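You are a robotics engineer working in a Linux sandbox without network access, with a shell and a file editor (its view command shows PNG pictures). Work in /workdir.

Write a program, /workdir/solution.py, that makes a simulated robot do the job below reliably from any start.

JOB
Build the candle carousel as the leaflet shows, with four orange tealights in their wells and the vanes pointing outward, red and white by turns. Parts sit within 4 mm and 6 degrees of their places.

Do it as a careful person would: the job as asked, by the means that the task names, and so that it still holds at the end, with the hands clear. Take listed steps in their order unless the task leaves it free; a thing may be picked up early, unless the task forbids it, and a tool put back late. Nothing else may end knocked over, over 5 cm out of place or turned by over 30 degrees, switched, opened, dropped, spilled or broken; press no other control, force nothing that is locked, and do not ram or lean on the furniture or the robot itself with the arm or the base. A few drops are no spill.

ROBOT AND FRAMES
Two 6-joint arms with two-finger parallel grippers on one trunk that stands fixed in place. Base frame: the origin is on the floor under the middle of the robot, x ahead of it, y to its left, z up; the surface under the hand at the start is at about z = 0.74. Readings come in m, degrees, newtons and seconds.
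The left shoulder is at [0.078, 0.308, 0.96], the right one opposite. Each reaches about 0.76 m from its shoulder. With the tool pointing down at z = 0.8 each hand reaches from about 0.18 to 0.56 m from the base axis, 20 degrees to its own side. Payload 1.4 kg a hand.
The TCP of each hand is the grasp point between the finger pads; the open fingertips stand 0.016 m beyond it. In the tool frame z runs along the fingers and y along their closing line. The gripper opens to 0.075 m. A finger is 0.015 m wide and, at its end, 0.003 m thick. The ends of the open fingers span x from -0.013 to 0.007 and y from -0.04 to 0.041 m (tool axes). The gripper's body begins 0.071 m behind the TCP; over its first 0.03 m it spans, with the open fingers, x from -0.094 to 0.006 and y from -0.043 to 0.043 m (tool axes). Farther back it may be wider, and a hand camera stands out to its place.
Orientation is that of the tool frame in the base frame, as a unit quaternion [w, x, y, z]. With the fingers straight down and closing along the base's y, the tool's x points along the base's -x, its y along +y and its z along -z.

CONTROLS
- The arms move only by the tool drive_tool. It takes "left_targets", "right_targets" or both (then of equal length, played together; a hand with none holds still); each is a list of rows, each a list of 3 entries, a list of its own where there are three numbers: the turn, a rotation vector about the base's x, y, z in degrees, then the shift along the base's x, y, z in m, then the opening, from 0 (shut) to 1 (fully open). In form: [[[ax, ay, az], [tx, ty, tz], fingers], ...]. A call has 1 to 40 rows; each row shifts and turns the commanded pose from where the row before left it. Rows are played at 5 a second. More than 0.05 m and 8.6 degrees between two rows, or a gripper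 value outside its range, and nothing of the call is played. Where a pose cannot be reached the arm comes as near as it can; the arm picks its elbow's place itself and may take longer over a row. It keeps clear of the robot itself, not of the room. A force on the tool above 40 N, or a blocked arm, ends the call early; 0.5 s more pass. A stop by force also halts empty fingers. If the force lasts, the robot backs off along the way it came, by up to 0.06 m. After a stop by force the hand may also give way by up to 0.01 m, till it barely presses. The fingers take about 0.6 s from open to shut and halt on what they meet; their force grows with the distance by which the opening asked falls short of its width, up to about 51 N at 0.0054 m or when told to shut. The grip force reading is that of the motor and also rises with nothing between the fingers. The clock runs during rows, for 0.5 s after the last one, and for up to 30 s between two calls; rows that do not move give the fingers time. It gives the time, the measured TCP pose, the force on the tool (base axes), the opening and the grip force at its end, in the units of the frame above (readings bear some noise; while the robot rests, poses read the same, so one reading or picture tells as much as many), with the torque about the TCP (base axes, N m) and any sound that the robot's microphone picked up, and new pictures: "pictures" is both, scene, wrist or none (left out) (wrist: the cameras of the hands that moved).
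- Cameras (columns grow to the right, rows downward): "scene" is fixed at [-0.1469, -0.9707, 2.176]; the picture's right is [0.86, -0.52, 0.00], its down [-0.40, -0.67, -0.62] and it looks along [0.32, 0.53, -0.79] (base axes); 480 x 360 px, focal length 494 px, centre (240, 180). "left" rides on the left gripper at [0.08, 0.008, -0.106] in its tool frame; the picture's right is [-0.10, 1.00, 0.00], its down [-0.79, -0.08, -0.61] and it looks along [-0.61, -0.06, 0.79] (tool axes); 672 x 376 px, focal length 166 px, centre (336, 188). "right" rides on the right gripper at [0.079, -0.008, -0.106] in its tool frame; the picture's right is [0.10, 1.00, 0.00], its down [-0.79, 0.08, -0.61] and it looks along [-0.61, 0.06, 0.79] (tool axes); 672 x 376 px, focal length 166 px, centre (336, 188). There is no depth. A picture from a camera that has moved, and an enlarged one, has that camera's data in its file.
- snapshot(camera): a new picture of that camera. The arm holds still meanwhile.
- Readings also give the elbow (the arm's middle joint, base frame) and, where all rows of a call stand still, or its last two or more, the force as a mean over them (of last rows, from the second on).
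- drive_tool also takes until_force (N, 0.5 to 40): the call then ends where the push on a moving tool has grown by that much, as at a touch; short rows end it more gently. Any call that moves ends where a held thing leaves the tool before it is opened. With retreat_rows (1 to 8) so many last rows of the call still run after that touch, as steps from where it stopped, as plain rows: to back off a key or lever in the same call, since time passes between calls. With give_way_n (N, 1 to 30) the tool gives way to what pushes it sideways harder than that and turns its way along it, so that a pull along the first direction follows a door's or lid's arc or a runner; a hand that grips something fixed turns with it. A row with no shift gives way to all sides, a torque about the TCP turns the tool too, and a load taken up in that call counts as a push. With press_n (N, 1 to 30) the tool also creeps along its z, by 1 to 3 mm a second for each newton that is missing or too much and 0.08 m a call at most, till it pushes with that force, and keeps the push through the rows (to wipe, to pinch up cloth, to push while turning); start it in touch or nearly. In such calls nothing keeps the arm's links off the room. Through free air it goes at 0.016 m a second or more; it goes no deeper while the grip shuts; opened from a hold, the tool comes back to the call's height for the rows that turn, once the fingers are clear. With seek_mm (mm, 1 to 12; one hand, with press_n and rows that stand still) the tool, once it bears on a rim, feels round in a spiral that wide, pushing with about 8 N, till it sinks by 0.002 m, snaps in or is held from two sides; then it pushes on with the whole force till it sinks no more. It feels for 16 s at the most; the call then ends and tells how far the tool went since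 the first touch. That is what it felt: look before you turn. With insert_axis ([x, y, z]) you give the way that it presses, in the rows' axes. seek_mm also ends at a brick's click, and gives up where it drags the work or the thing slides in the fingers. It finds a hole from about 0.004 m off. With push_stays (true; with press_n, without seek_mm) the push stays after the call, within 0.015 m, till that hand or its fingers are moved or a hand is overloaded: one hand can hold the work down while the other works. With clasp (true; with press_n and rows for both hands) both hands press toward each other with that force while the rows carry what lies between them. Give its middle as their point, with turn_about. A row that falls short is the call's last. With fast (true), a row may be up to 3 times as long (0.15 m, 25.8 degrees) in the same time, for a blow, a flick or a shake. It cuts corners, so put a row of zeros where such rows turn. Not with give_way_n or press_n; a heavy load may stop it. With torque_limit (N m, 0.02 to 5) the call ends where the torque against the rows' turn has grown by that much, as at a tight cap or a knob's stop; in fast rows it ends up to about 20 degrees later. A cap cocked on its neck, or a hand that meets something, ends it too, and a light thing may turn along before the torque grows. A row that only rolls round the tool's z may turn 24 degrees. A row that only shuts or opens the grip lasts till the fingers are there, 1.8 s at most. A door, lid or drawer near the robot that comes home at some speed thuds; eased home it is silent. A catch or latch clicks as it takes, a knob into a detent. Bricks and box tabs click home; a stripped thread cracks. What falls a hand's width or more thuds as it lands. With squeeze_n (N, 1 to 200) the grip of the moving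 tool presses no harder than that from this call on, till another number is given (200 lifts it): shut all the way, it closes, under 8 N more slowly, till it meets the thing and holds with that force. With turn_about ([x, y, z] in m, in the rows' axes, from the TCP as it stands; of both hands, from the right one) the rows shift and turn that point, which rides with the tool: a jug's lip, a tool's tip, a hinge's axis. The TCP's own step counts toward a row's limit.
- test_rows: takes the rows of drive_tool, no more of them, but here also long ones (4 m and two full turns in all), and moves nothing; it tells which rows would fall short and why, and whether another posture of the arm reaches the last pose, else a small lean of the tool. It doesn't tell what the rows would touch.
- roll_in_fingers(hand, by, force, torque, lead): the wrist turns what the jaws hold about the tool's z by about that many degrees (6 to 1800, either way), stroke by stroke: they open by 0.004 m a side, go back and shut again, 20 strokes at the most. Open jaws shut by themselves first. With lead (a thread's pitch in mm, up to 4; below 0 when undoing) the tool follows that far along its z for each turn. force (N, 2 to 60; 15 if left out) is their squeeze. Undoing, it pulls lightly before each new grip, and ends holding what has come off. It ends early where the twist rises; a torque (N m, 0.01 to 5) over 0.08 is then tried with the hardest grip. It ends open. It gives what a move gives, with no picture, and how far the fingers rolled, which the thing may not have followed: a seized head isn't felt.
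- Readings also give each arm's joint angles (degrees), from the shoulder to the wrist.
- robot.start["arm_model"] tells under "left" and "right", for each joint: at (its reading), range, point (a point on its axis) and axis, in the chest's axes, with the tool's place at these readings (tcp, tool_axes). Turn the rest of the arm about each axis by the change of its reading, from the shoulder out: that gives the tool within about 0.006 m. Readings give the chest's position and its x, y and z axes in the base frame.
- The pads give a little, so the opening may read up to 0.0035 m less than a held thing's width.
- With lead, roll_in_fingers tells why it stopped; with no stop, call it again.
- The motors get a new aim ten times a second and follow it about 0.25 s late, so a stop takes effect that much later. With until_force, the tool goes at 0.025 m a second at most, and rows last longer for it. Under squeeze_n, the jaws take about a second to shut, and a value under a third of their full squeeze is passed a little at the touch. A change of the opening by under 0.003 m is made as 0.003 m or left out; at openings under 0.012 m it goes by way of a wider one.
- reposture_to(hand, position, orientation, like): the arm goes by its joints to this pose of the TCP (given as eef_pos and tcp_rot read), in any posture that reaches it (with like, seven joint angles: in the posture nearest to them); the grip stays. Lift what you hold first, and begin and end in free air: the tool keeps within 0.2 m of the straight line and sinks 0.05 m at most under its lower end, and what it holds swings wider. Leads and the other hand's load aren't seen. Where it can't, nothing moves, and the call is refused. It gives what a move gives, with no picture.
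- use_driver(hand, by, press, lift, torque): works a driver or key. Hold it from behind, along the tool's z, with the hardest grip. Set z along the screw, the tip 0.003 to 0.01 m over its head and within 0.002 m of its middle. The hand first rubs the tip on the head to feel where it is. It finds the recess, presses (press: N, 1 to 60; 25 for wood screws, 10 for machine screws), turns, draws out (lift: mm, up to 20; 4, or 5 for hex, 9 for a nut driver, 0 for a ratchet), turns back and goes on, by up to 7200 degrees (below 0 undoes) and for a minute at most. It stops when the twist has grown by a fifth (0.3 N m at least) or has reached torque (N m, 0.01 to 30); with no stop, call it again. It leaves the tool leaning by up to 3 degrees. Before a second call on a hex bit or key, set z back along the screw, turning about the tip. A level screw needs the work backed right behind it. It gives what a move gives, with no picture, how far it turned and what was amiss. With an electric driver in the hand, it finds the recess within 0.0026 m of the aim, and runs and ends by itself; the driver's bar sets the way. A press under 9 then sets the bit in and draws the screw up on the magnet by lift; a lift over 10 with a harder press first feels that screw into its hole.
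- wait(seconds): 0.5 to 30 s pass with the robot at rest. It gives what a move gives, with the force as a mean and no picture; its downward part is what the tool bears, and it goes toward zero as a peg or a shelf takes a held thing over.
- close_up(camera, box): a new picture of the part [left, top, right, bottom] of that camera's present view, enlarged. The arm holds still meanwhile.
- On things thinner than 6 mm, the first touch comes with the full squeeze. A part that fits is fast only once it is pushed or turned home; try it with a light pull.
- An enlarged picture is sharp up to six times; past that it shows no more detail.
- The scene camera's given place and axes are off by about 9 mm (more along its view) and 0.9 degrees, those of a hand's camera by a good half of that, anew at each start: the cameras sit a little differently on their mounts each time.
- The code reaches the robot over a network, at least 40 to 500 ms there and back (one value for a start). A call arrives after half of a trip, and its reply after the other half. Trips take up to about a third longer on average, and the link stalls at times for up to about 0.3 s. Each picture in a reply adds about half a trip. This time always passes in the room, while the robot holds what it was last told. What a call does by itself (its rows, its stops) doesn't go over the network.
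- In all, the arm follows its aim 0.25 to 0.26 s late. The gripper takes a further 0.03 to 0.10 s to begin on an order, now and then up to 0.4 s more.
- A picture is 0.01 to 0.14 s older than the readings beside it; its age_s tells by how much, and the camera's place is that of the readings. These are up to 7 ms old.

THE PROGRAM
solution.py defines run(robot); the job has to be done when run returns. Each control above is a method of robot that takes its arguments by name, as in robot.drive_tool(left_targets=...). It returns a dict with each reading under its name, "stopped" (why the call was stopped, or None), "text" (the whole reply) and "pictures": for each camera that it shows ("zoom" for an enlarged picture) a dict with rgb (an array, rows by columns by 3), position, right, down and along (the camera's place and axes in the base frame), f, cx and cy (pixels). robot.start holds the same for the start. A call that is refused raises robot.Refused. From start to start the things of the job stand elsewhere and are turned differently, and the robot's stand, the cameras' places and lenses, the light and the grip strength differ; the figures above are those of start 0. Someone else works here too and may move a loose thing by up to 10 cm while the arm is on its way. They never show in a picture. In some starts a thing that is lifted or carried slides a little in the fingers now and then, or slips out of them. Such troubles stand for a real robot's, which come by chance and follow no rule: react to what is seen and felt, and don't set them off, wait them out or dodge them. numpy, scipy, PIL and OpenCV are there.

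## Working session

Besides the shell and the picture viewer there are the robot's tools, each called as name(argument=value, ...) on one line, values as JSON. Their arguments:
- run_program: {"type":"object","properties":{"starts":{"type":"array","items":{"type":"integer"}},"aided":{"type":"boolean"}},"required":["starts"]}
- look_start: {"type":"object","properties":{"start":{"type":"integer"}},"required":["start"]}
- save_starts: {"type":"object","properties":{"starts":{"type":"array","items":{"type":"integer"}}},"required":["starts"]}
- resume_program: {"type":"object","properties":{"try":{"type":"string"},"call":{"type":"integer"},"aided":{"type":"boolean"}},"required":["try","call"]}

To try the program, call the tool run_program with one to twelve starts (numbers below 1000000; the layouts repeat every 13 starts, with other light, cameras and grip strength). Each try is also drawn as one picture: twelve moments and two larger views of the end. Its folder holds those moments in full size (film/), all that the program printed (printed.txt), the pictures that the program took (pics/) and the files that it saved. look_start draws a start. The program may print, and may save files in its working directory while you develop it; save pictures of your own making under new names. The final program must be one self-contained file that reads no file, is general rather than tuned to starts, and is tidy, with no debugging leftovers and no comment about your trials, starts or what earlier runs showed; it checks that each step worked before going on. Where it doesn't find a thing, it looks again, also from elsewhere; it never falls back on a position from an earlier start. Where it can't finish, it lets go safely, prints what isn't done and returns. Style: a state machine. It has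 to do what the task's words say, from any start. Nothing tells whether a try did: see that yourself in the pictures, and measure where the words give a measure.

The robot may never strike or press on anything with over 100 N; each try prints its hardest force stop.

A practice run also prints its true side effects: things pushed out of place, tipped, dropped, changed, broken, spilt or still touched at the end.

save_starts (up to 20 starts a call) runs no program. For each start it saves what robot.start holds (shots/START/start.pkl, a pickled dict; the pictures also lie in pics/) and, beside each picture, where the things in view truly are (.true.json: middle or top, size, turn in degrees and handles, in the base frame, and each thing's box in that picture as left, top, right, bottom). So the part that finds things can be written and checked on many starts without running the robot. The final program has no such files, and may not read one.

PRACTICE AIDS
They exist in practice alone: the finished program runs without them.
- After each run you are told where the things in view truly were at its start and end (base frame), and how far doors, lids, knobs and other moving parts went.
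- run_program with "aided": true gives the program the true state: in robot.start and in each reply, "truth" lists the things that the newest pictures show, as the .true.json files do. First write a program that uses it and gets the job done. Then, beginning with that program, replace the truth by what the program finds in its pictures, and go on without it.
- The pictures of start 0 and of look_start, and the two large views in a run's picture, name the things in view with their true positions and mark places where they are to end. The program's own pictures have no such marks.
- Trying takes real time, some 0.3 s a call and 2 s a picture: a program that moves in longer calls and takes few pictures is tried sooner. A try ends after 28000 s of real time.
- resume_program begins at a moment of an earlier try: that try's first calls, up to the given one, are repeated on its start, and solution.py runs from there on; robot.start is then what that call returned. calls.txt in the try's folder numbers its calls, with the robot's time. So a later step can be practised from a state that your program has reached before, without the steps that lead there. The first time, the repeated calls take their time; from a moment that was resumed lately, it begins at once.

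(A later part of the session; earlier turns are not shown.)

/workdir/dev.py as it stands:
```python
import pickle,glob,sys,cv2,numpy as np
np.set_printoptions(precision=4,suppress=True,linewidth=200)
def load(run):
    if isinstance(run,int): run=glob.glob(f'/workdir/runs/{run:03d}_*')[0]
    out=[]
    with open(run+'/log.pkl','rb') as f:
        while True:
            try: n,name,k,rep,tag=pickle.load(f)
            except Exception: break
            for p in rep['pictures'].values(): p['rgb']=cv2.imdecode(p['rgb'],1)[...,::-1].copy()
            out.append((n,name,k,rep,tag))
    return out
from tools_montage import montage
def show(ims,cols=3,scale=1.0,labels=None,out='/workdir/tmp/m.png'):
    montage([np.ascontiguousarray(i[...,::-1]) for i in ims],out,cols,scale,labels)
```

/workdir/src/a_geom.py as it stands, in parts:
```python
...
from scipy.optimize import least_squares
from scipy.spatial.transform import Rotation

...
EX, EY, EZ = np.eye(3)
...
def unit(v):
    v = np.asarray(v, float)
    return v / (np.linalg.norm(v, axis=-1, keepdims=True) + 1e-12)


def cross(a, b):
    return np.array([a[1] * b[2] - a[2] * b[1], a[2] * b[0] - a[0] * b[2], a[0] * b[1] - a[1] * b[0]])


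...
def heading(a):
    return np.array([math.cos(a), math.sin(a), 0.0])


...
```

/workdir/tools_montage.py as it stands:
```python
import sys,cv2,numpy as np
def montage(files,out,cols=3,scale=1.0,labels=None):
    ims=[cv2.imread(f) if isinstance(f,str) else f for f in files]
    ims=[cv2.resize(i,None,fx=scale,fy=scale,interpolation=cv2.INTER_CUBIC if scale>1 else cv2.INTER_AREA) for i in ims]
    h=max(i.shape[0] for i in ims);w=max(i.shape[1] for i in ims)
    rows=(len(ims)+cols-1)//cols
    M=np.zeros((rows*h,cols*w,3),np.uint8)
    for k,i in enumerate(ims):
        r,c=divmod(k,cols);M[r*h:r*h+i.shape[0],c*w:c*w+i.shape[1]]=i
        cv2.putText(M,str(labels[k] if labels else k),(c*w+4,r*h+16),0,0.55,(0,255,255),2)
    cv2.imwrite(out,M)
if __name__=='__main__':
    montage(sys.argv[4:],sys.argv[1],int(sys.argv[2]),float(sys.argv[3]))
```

run_program(starts=[4], aided=true)

```text
start 4: the program ran to its end; ended at 137 s after 103 calls; force stops 0; side effects: none; picture: runs/006_start4/film.png
truly, at the start (base frame, m): carousel base middle [0.475, 0.121, 0.753], turned 96.0 degrees; spindle middle [0.555, 0.483, 0.826], turned -90.0 degrees; wooden tree middle [0.335, 0.206, 0.758], turned -11.0 degrees; vane hub middle [0.606, 0.328, 0.761], turned -158.0 degrees; finial middle [0.554, 0.413, 0.786], turned -90.0 degrees; orange tealight middle [0.37, 0.508, 0.756], turned 99.0 degrees; orange tealight middle [0.321, 0.426, 0.754], turned -23.0 degrees; orange tealight middle [0.487, 0.482, 0.756], turned -13.0 degrees; orange tealight middle [0.41, 0.401, 0.756], turned -120.0 degrees; red vane middle [0.365, 0.002, 0.753], turned -8.0 degrees; white vane middle [0.464, -0.087, 0.765], turned -90.0 degrees; red vane middle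 [0.464, -0.199, 0.765], turned -90.0 degrees; white vane middle [0.38, -0.237, 0.752], turned -85.0 degrees; red vane middle [0.612, -0.084, 0.749], turned -109.0 degrees; white vane middle [0.544, -0.199, 0.765], turned -90.0 degrees; spindle board middle [0.46, 0.405, 0.755], turned -90.0 degrees
truly, at the end (base frame, m): carousel base middle [0.475, 0.121, 0.753], turned 96.0 degrees; spindle middle [0.555, 0.483, 0.826], turned -90.0 degrees; wooden tree middle [0.335, 0.206, 0.758], turned -11.0 degrees; vane hub middle [0.606, 0.328, 0.761], turned -158.0 degrees; finial middle [0.554, 0.413, 0.786], turned -90.0 degrees; orange tealight middle [0.37, 0.508, 0.756], turned 99.0 degrees; orange tealight middle [0.321, 0.426, 0.754], turned -23.0 degrees; orange tealight middle [0.487, 0.482, 0.756], turned -13.0 degrees; orange tealight middle [0.41, 0.401, 0.756], turned -120.0 degrees; red vane middle [0.365, 0.002, 0.753], turned -8.0 degrees; white vane middle [0.464, -0.087, 0.765], turned -90.0 degrees; red vane middle [0.464, -0.199, 0.765], turned -90.0 degrees; white vane middle [0.38, -0.237, 0.752], turned -85.0 degrees; red vane middle [0.612, -0.084, 0.749], turned -109.0 degrees; white vane middle [0.544, -0.199, 0.765], turned -90.0 degrees; spindle board middle [0.46, 0.405, 0.755], turned -90.0 degrees
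rackvane 0 (0, -20) [ 0.461  -0.0746  0.8719] [ 0.46389879 -0.079       0.87064772]
rackvane 60 (0, -25) [ 0.4289 -0.0539  0.8551] [ 0.43208128 -0.0517897   0.85969362]
rackvane -60 (0, -20) [ 0.4529 -0.1157  0.8621] [ 0.4534766  -0.1142103   0.86685435]
rackvane -90 (20, -20) [ 0.4373 -0.1556  0.8392] [ 0.44039865 -0.1546399   0.84305941]
rackvane 90 (-20, -25) [ 0.4192 -0.0166  0.8379] [ 0.41830319 -0.02080401  0.833959  ]
rackvane 30 (25, -25) [ 0.445  -0.1104  0.8647] [ 0.4457663  -0.10749652  0.86733707]
rackvane -30 (-25, -20) [ 0.4666 -0.05    0.869 ] [ 0.46340746 -0.05333753  0.86545864]
sidevane 30 (0, -15) [0.3625 0.0263 0.8509] [0.36557955 0.02694748 0.8559696 ]
sidevane 100 (0, -15) [0.323  0.0332 0.8391] [0.32564162 0.03610185 0.84526826]
sidevane -30 (15, -15) [ 0.3737 -0.0384  0.8476] [ 0.37398352 -0.03531785  0.85175285]
loosevane 0 (0, 0) [ 0.4246 -0.2277  0.8414] [ 0.41811766 -0.229       0.84152952]
loosevane 80 (0, -15) [ 0.3536 -0.1994  0.8382] [ 0.35561157 -0.19807225  0.83815292]
loosevane -80 (0, -5) [ 0.3887 -0.2743  0.8423] [ 0.38663935 -0.27314938  0.84245238]
tree -30 (0, -10) [0.341  0.1788 0.861 ] [0.34455174 0.18105252 0.86052726]
tree -90 (0, -10) [0.3082 0.1695 0.8545] [0.30987636 0.16996146 0.85441305]
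tree 30 (0, -10) [0.354  0.2188 0.86  ] [0.3524302  0.21709107 0.86191644]
base -20 (0, -20) [0.4689 0.0973 0.8703] [0.47028532 0.10115655 0.86996855]
base -80 (0, -20) [0.4359 0.0847 0.8542] [0.43951093 0.08411978 0.85876759]
base 30 (0, -20) [0.4768 0.1323 0.8674] [0.47412049 0.13209107 0.87136444]
hub 0 (0, -30) [0.5862 0.3244 0.8755] [0.5875548  0.32       0.87402512]
hub -60 (0, -30) [0.564  0.2914 0.8554] [0.56594965 0.2927897  0.86155138]
tealight 0 (0, -10) [0.4307 0.3959 0.8573] [0.42824586 0.393      0.86006027]
tealight -60 (0, -30) [0.3686 0.3653 0.8481] [0.36994965 0.3657897  0.84755138]
finial 0 (0, -35) [0.4745 0.4068 0.8642] [0.47229678 0.405      0.86480201]
```

```bash
ls /workdir/runs
```

```text
002_start1
003_start4
004_start0
006_start4
```

```bash
cd /workdir; python3 - <<'E'
from dev import *
L=load(6)
Z=[(n,t,r['pictures']['zoom']) for n,name,k,r,t in L if name=='close_up']
show([p['rgb'] for n,t,p in Z if t in('rackvane','sidevane','loosevane')][:12],3,1,[f'{n} {t}' for n,t,p in Z if t in('rackvane','sidevane','loosevane')])
S=[z for z in Z if z[1] in('tree','base','hub','tealight','finial')]
show([p['rgb'] for n,t,p in S],3,1,[f'{n} {t}' for n,t,p in S],out='tmp/m2.png')
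print([(n,p['f'],p['cx'],p['cy']) for n,t,p in Z[:4]])
E
```

```text
[(2, 365.7, 336.0, 128.7), (3, 999.2, 336.0, 206.0), (5, 365.7, 336.0, 128.7), (6, 999.2, 336.0, 206.0)]
```

View /workdir/tmp/m.png

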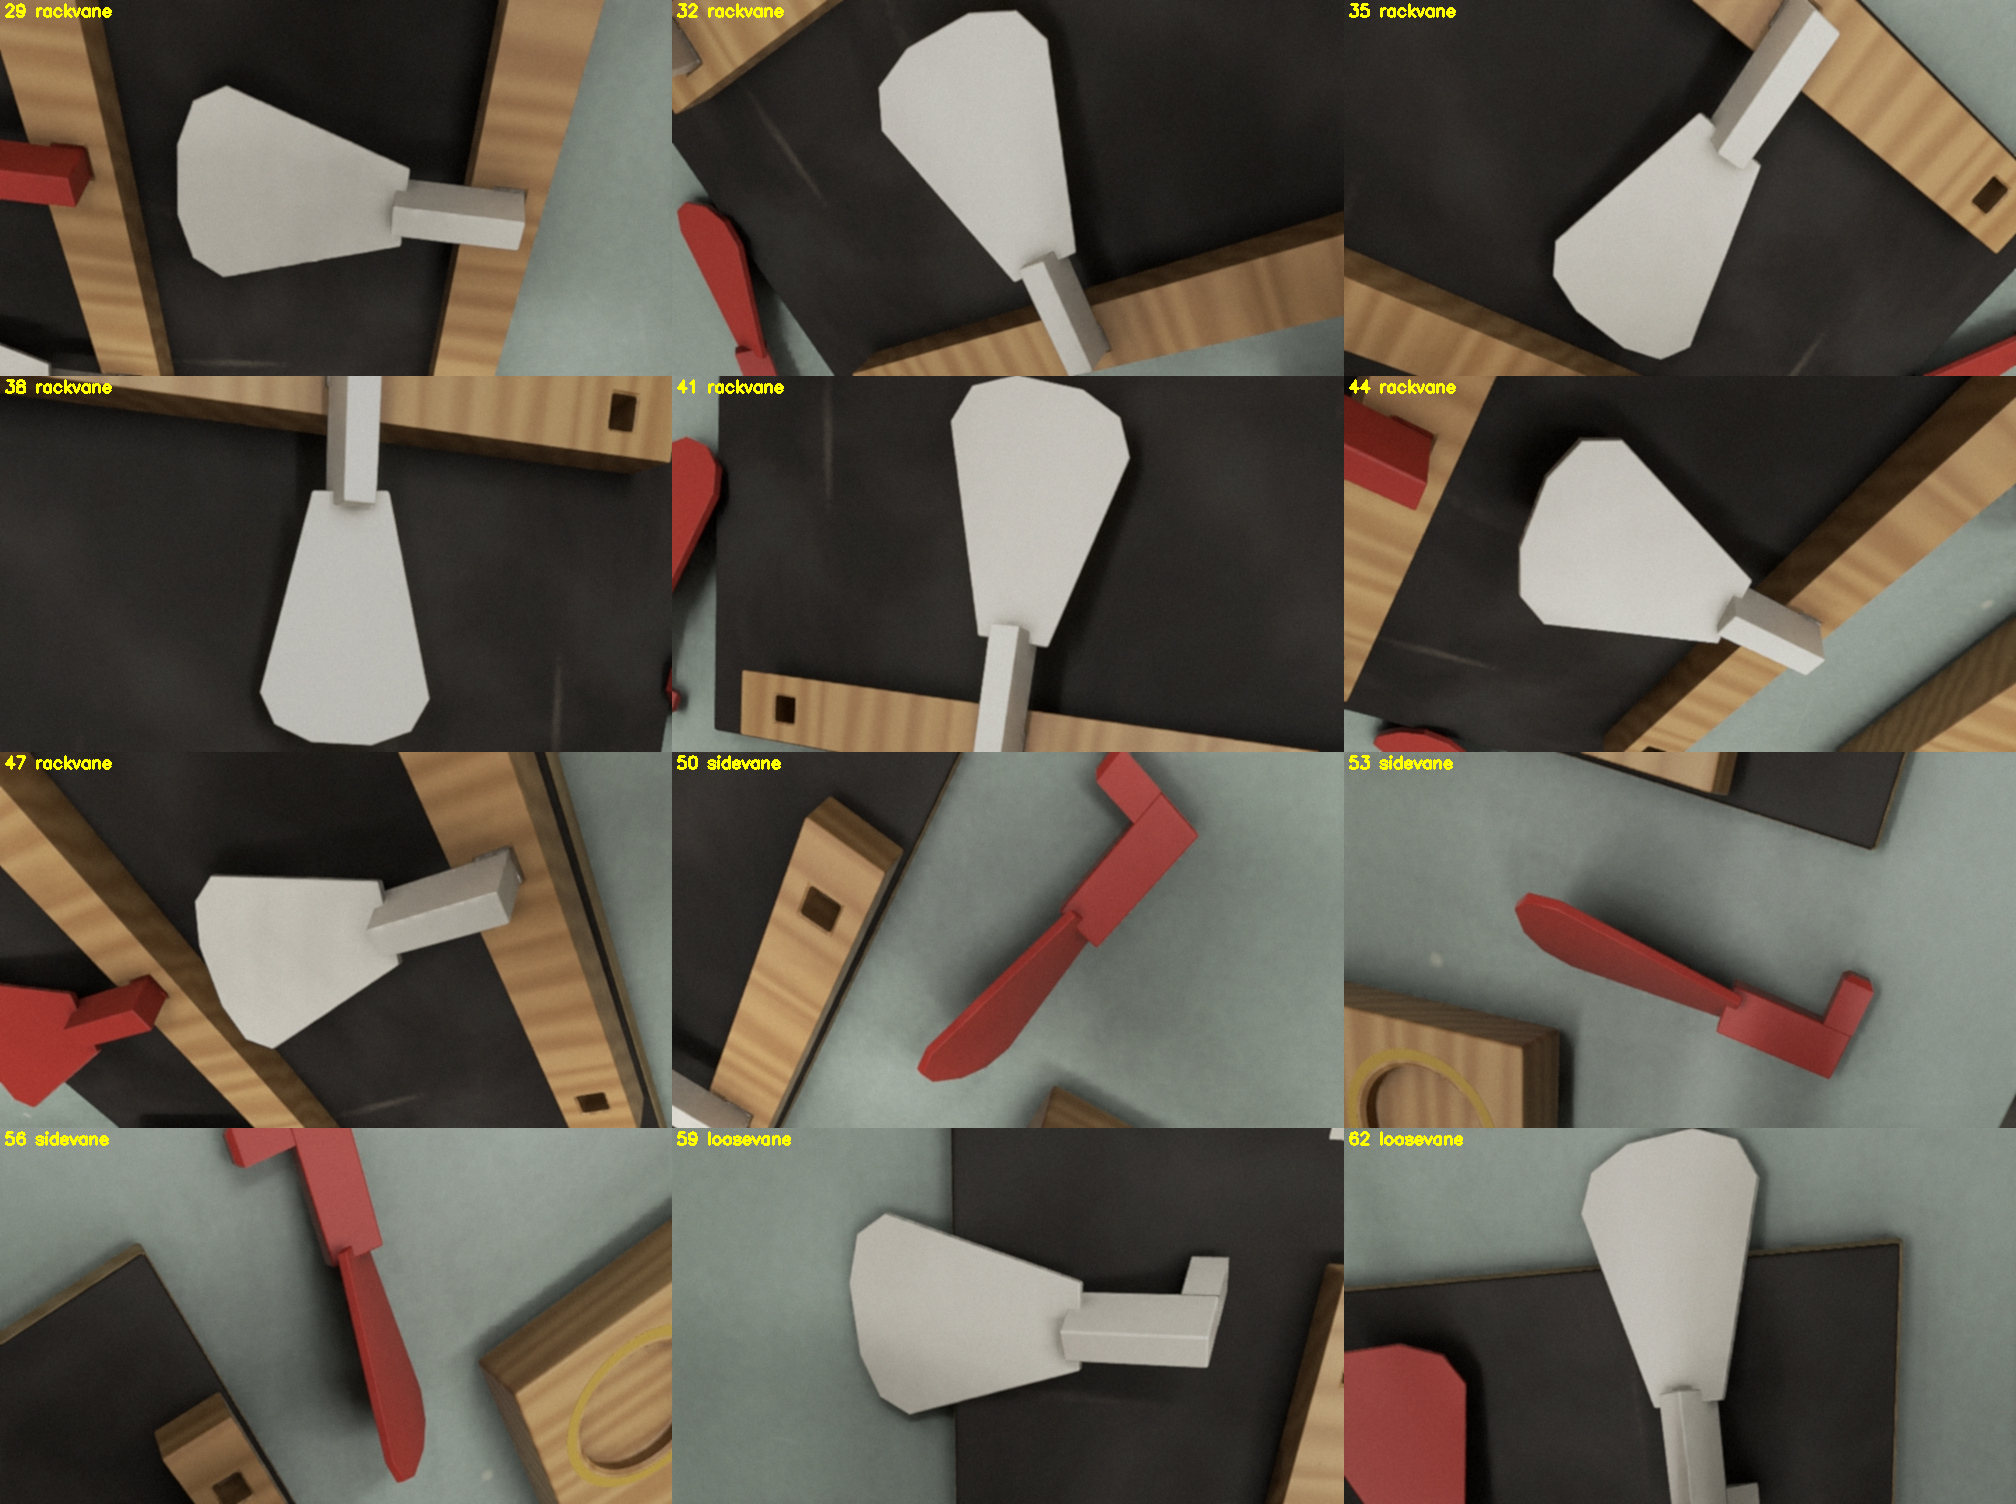

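View /workdir/tmp/m2.png

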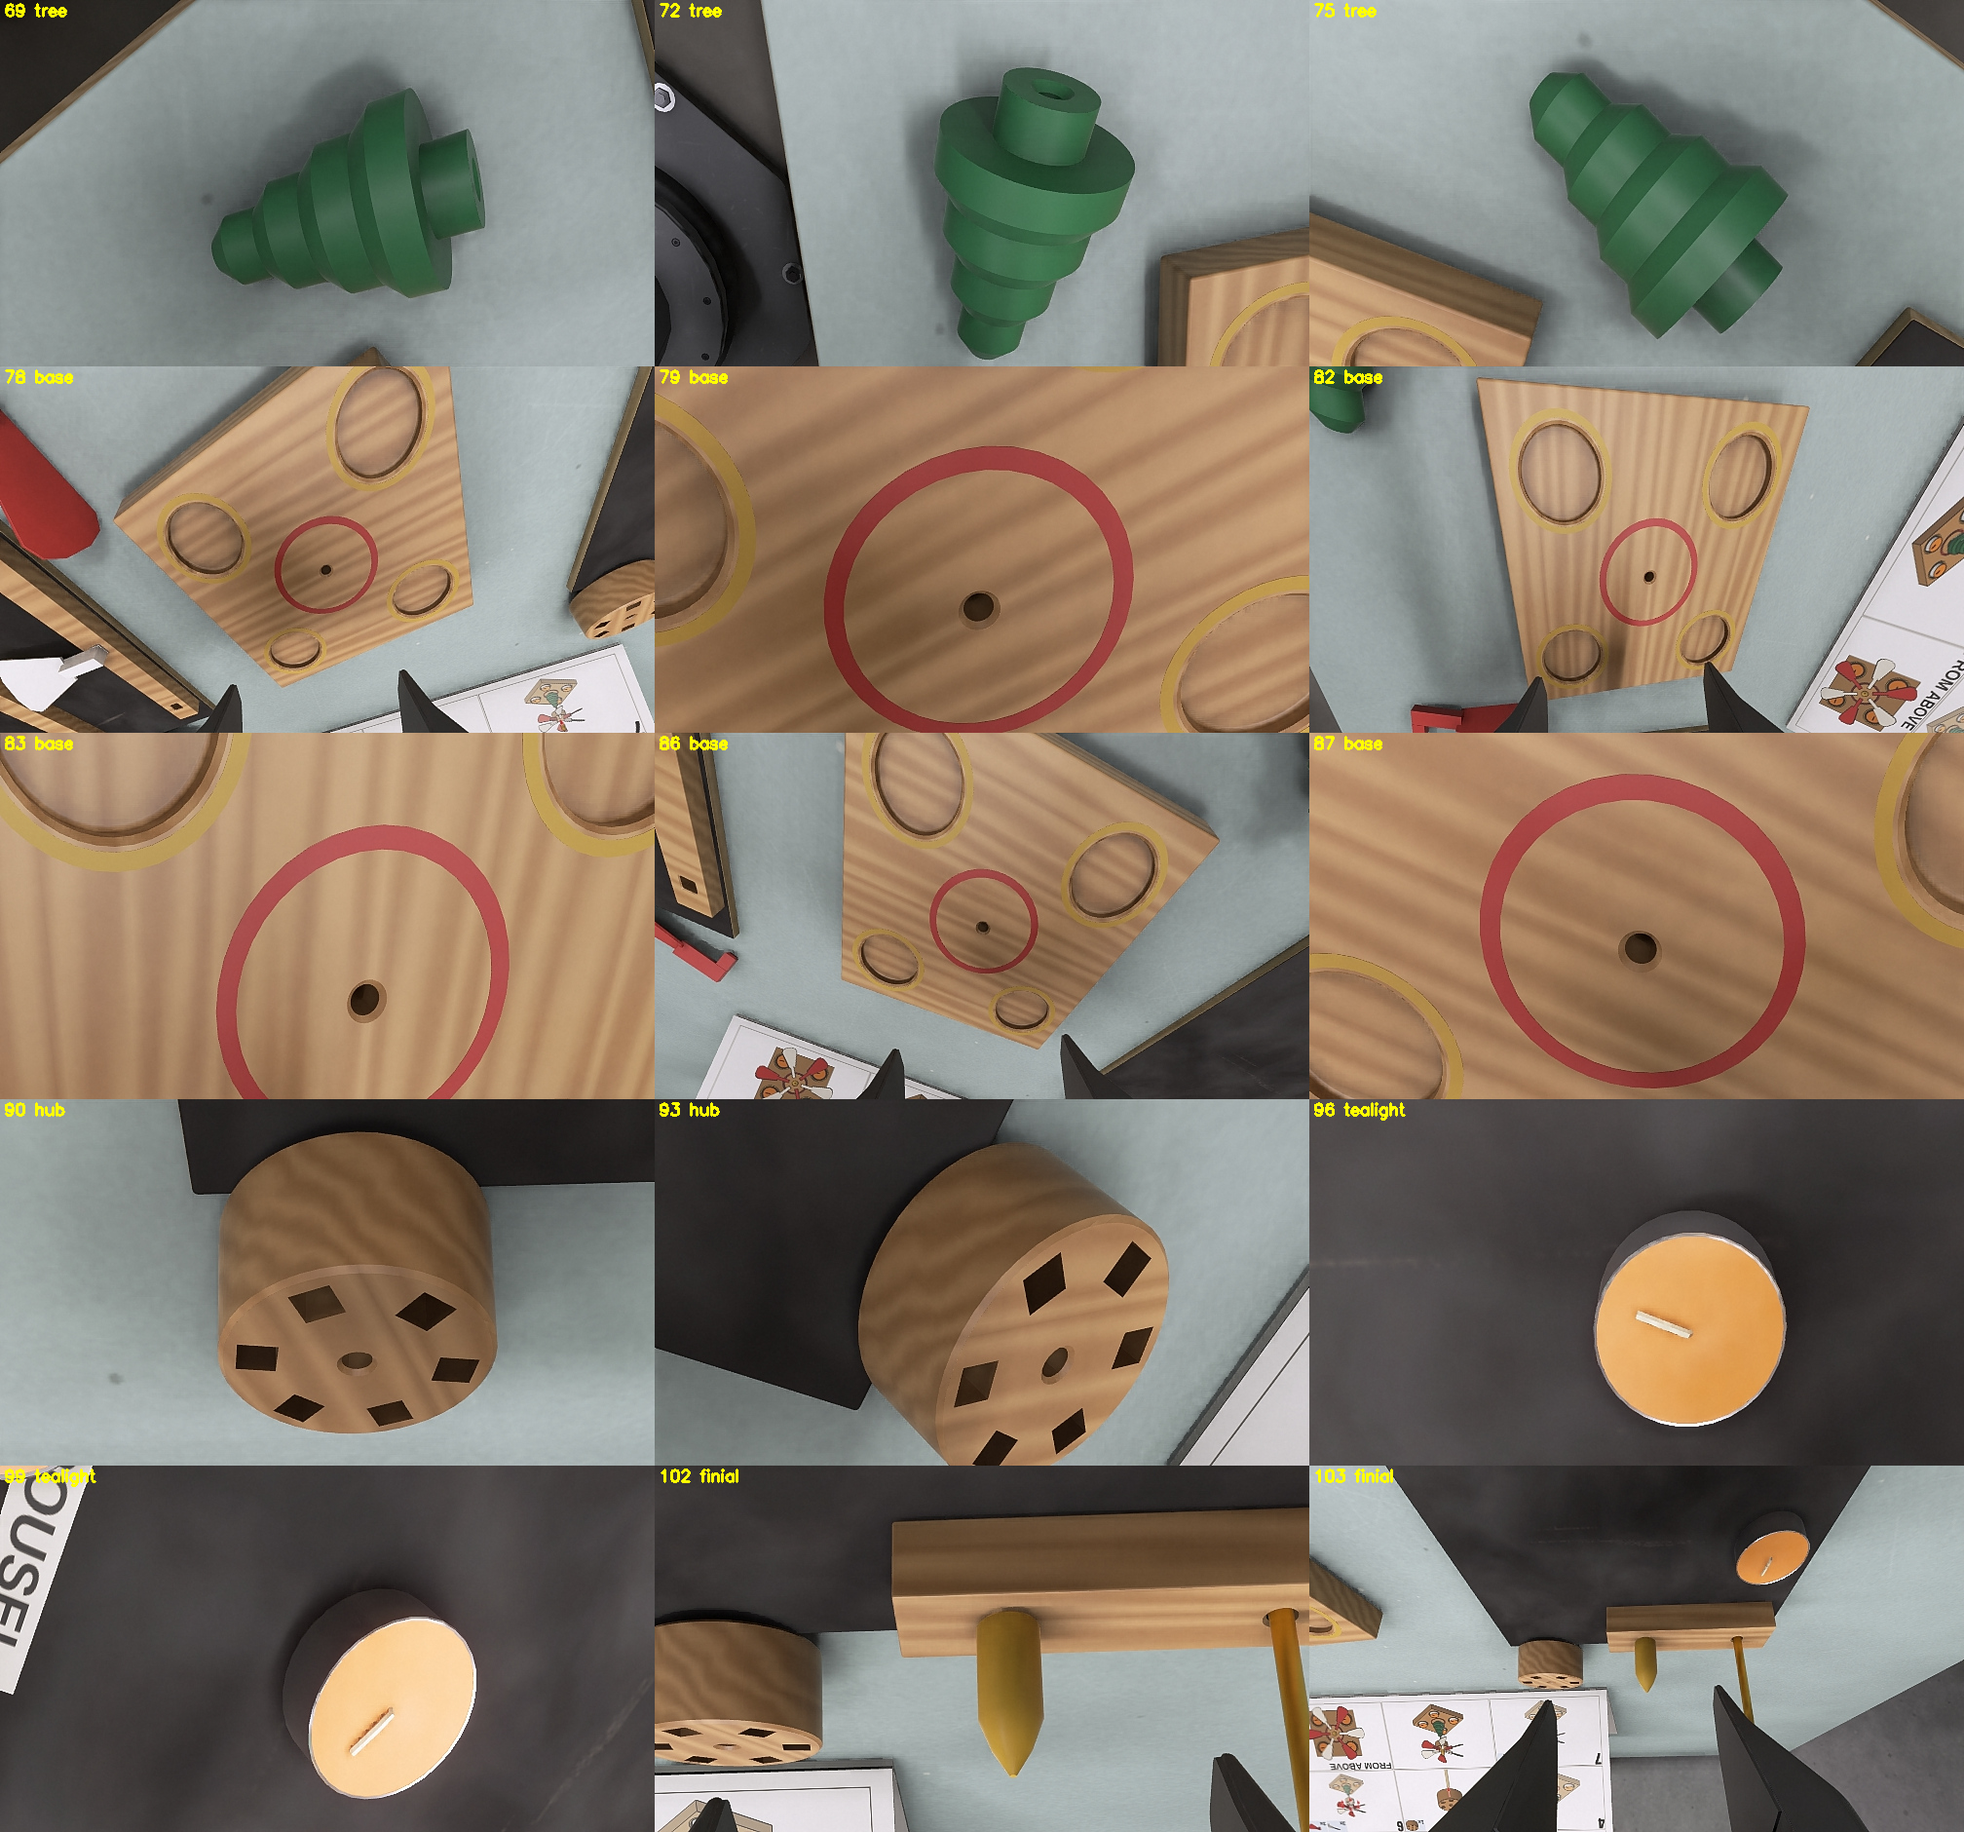

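```bash
cd /workdir; cat > src/b_shapes.py <<'E'


# ---------------------------------------------------------------- shapes

class Shape:
    """A part as convex pieces (for hiding and bumping) and sampled edges (for fitting)."""

    def __init__(self, step=0.0015):
        self.step, self.hulls, self.cones, self.rows, self.pieces = step, [], [], [], []

    def line(self, a, b, n1, n2, out, tone, count=None):
        """A straight edge between the faces with normals n1 and n2."""
        a, b = np.array(a, float), np.array(b, float)
        n = count or int(np.linalg.norm(b - a) / self.step + 0.3)
        for s in (np.arange(n) + 0.8) / (n + 0.6):
            self.rows.append(np.r_[a + s * (b - a), unit(b - a), n1, n2, out, TONES.index(tone)])

    def circle(self, centre, r, n1=(0, 1), n2=(0, 1), out=1, tone='any', count=None):
        """A level circle; the face normals are given as (outward, upward)."""
        n = count or max(16, int(2 * math.pi * r / self.step))
        for a in (np.arange(n) + 0.5) * 2 * math.pi / n:
            e = heading(a)
            f1, f2 = unit(n1[0] * e + n1[1] * EZ), unit(n2[0] * e + n2[1] * EZ)
            away = out * e if n1 == n2 else f1 + f2
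            self.rows.append(np.r_[centre + r * e, cross(EZ, e), f1, f2, away, TONES.index(tone)])

    def solid(self, corners):
        corners = np.array(corners, float)
        hull = ConvexHull(corners)
        planes = hull.equations[np.unique(np.round(hull.equations, 5) + 0.0, axis=0, return_index=True)[1]]
        self.hulls.append(planes)
        self.pieces.append(corners)

    def prism(self, lower, upper, tone='any', count=None):
        """The body between two matching convex polygons, with all its edges."""
        lower, upper = np.array(lower, float), np.array(upper, float)
        self.solid(np.vstack([lower, upper]))
        middle, n = np.vstack([lower, upper]).mean(0), len(lower)

        def face(a, b, c):
            v = unit(cross(b - a, c - a))
            return v if v @ (a - middle) > 0 else -v

        sides = [face(lower[i], lower[(i + 1) % n], upper[i]) for i in range(n)]
        for i in range(n):
            self.line(lower[i], upper[i], sides[i - 1], sides[i], sides[i - 1] + sides[i], tone, count)
            for ring in (lower, upper):
                cap = face(*ring[:3])
                self.line(ring[i], ring[(i + 1) % n], cap, sides[i], cap + sides[i], tone, count)

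    def box(self, low, high, tone='any', count=None):
        ring = [(low[0], low[1]), (high[0], low[1]), (high[0], high[1]), (low[0], high[1])]
        self.prism([(*c, low[2]) for c in ring], [(*c, high[2]) for c in ring], tone, count)

    def turned(self, profile, tone='any', count=None):
        """A body of revolution about z; profile lists (radius, height) from the bottom up."""
        points = [(0.0, profile[0][1])] + list(profile) + [(0.0, profile[-1][1])]
        normals = [tuple(unit([z1 - z0, r0 - r1])) for (r0, z0), (r1, z1) in zip(points, points[1:])]
        for (r, z), n1, n2 in zip(profile, normals, normals[1:]):
            if n1[0] * n2[1] - n1[1] * n2[0] > 0:
                self.circle(z * EZ, r, n1, n2, tone=tone, count=count)
        around = np.array([heading(a) for a in np.arange(20) * math.pi / 10])
        for (r0, z0), (r1, z1) in zip(profile, profile[1:]):
            if z1 > z0 + 1e-6:
                self.solid(np.vstack([around * r0 + z0 * EZ, around * r1 + z1 * EZ]))
                self.cones.append((r0, z0, r1, z1, count or int((z1 - z0) / self.step), TONES.index(tone)))

    def done(self):
        self.rows = np.array(self.rows).reshape(-1, 16)
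        self.corners = np.vstack(self.pieces)
        self.middle = (self.corners.min(0) + self.corners.max(0)) / 2
        self.radius = np.linalg.norm(self.corners - self.middle, axis=1).max()
        return self

    def hides(self, P, eye, skin=-5e-5):
        """Which points lie behind or inside the shape (grown by skin), seen from eye."""
        hidden = np.zeros(len(P), bool)
        for planes in self.hulls:
            a = P @ planes[:, :3].T + planes[:, 3] - skin
            b = planes[:, :3] @ eye + planes[:, 3] - skin
            t = a / (a - b + 1e-15)
            enter = np.where((a > 0) & (b <= 0), t, 0).max(1)
            leave = np.where((a <= 0) & (b > 0), t, 1).min(1)
            hidden |= (enter < leave) & ~((a > 0) & (b > 0)).any(1)
        return hidden

    def distance(self, P):
        """About how far the points are from the shape; below zero inside it."""
        return np.min([(P @ planes[:, :3].T + planes[:, 3]).max(1) for planes in self.hulls], axis=0)

    def edges(self, eye):
        """All edge samples: points, tangents, outward ways, tones, 'faces the eye', 'is outline'."""
        rows = [self.rows]
        for r0, z0, r1, z1, n, tone in self.cones:
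            slope = (r1 - r0) / (z1 - z0)
            c = (r0 + slope * (eye[2] - z0)) / (math.hypot(eye[0], eye[1]) + 1e-9)
            s = ((np.arange(n) + 0.8) / (n + 0.6))[:, None]
            for side in (1, -1):
                e = heading(math.atan2(eye[1], eye[0]) + side * math.acos(np.clip(c, -1, 1)))
                a, b = e * r0 + z0 * EZ, e * r1 + z1 * EZ
                look = unit(eye - a) * (abs(c) < 0.97)
                rest = np.r_[unit(b - a), look, -look, e - slope * EZ, tone]
                rows.append(np.hstack([a + s * (b - a), np.tile(rest, (n, 1))]))
        rows = np.vstack(rows)
        P = rows[:, :3]
        look = unit(eye - P)
        f1, f2 = (look * rows[:, 6:9]).sum(1), (look * rows[:, 9:12]).sum(1)
        flat = (rows[:, 6:9] == rows[:, 9:12]).all(1)
        return P, rows[:, 3:6], rows[:, 12:15], rows[:, 15].astype(int), np.maximum(f1, f2) > 0.03, (f1 * f2 < 0) | flat
E
sed -i 's/^from scipy.spatial.transform import Rotation/from scipy.spatial import ConvexHull\nfrom scipy.spatial.transform import Rotation/' src/a_geom.py
python3 - <<'E'
from dev import *
# colour statistics along a few samples
L=load(6)
P={n:r['pictures']['zoom']['rgb'] for n,name,k,r,t in L if name=='close_up'}
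def s(n,u,v,name):
    c=P[n][v-2:v+3,u-2:u+3].reshape(-1,3).mean(0); l=np.log(c+8)
    print(name,c.round(),'rg %.2f gb %.2f'%(l[0]-l[1],l[1]-l[2]))
s(79,340,92,'redring');s(79,420,40,'wood');s(79,90,150,'yellow');s(79,230,290,'wood shadow');s(69,100,300,'table');s(69,330,210,'tree');s(96,400,260,'tea');s(99,420,280,'tea2');s(102,365,220,'finial');s(102,655,240,'spindle');s(90,360,100,'hubside');s(90,400,280,'hubtop');s(29,280,180,'white');s(29,640,250,'tableR');s(50,470,100,'red');s(29,300,40,'board')
Z=[(n,t,r['pictures']['zoom']) for n,name,k,r,t in L if name=='close_up' and t=='fingers']
show([p['rgb'] for n,t,p in Z[:8]]+[p['rgb'] for n,t,p in Z[8:12]],3,1,[n for n,t,p in Z])
E
```

```text
redring [154.  64.  63.] rg 0.81 gb 0.02
wood [170. 131.  99.] rg 0.25 gb 0.26
yellow [144. 112.  55.] rg 0.24 gb 0.65
wood shadow [109.  78.  50.] rg 0.31 gb 0.39
table [137. 146. 144.] rg -0.06 gb 0.01
tree [57. 92. 68.] rg -0.43 gb 0.27
tea [230. 167.  97.] rg 0.31 gb 0.51
tea2 [253. 215. 170.] rg 0.16 gb 0.22
finial [118.  89.  31.] rg 0.26 gb 0.91
spindle [120.  75.  19.] rg 0.43 gb 1.13
hubside [126.  94.  63.] rg 0.27 gb 0.36
hubtop [151. 115.  83.] rg 0.26 gb 0.30
white [169. 166. 156.] rg 0.02 gb 0.06
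tableR [131. 140. 130.] rg -0.06 gb 0.07
red [152.  65.  61.] rg 0.78 gb 0.06
board [26. 23. 20.] rg 0.10 gb 0.11
```

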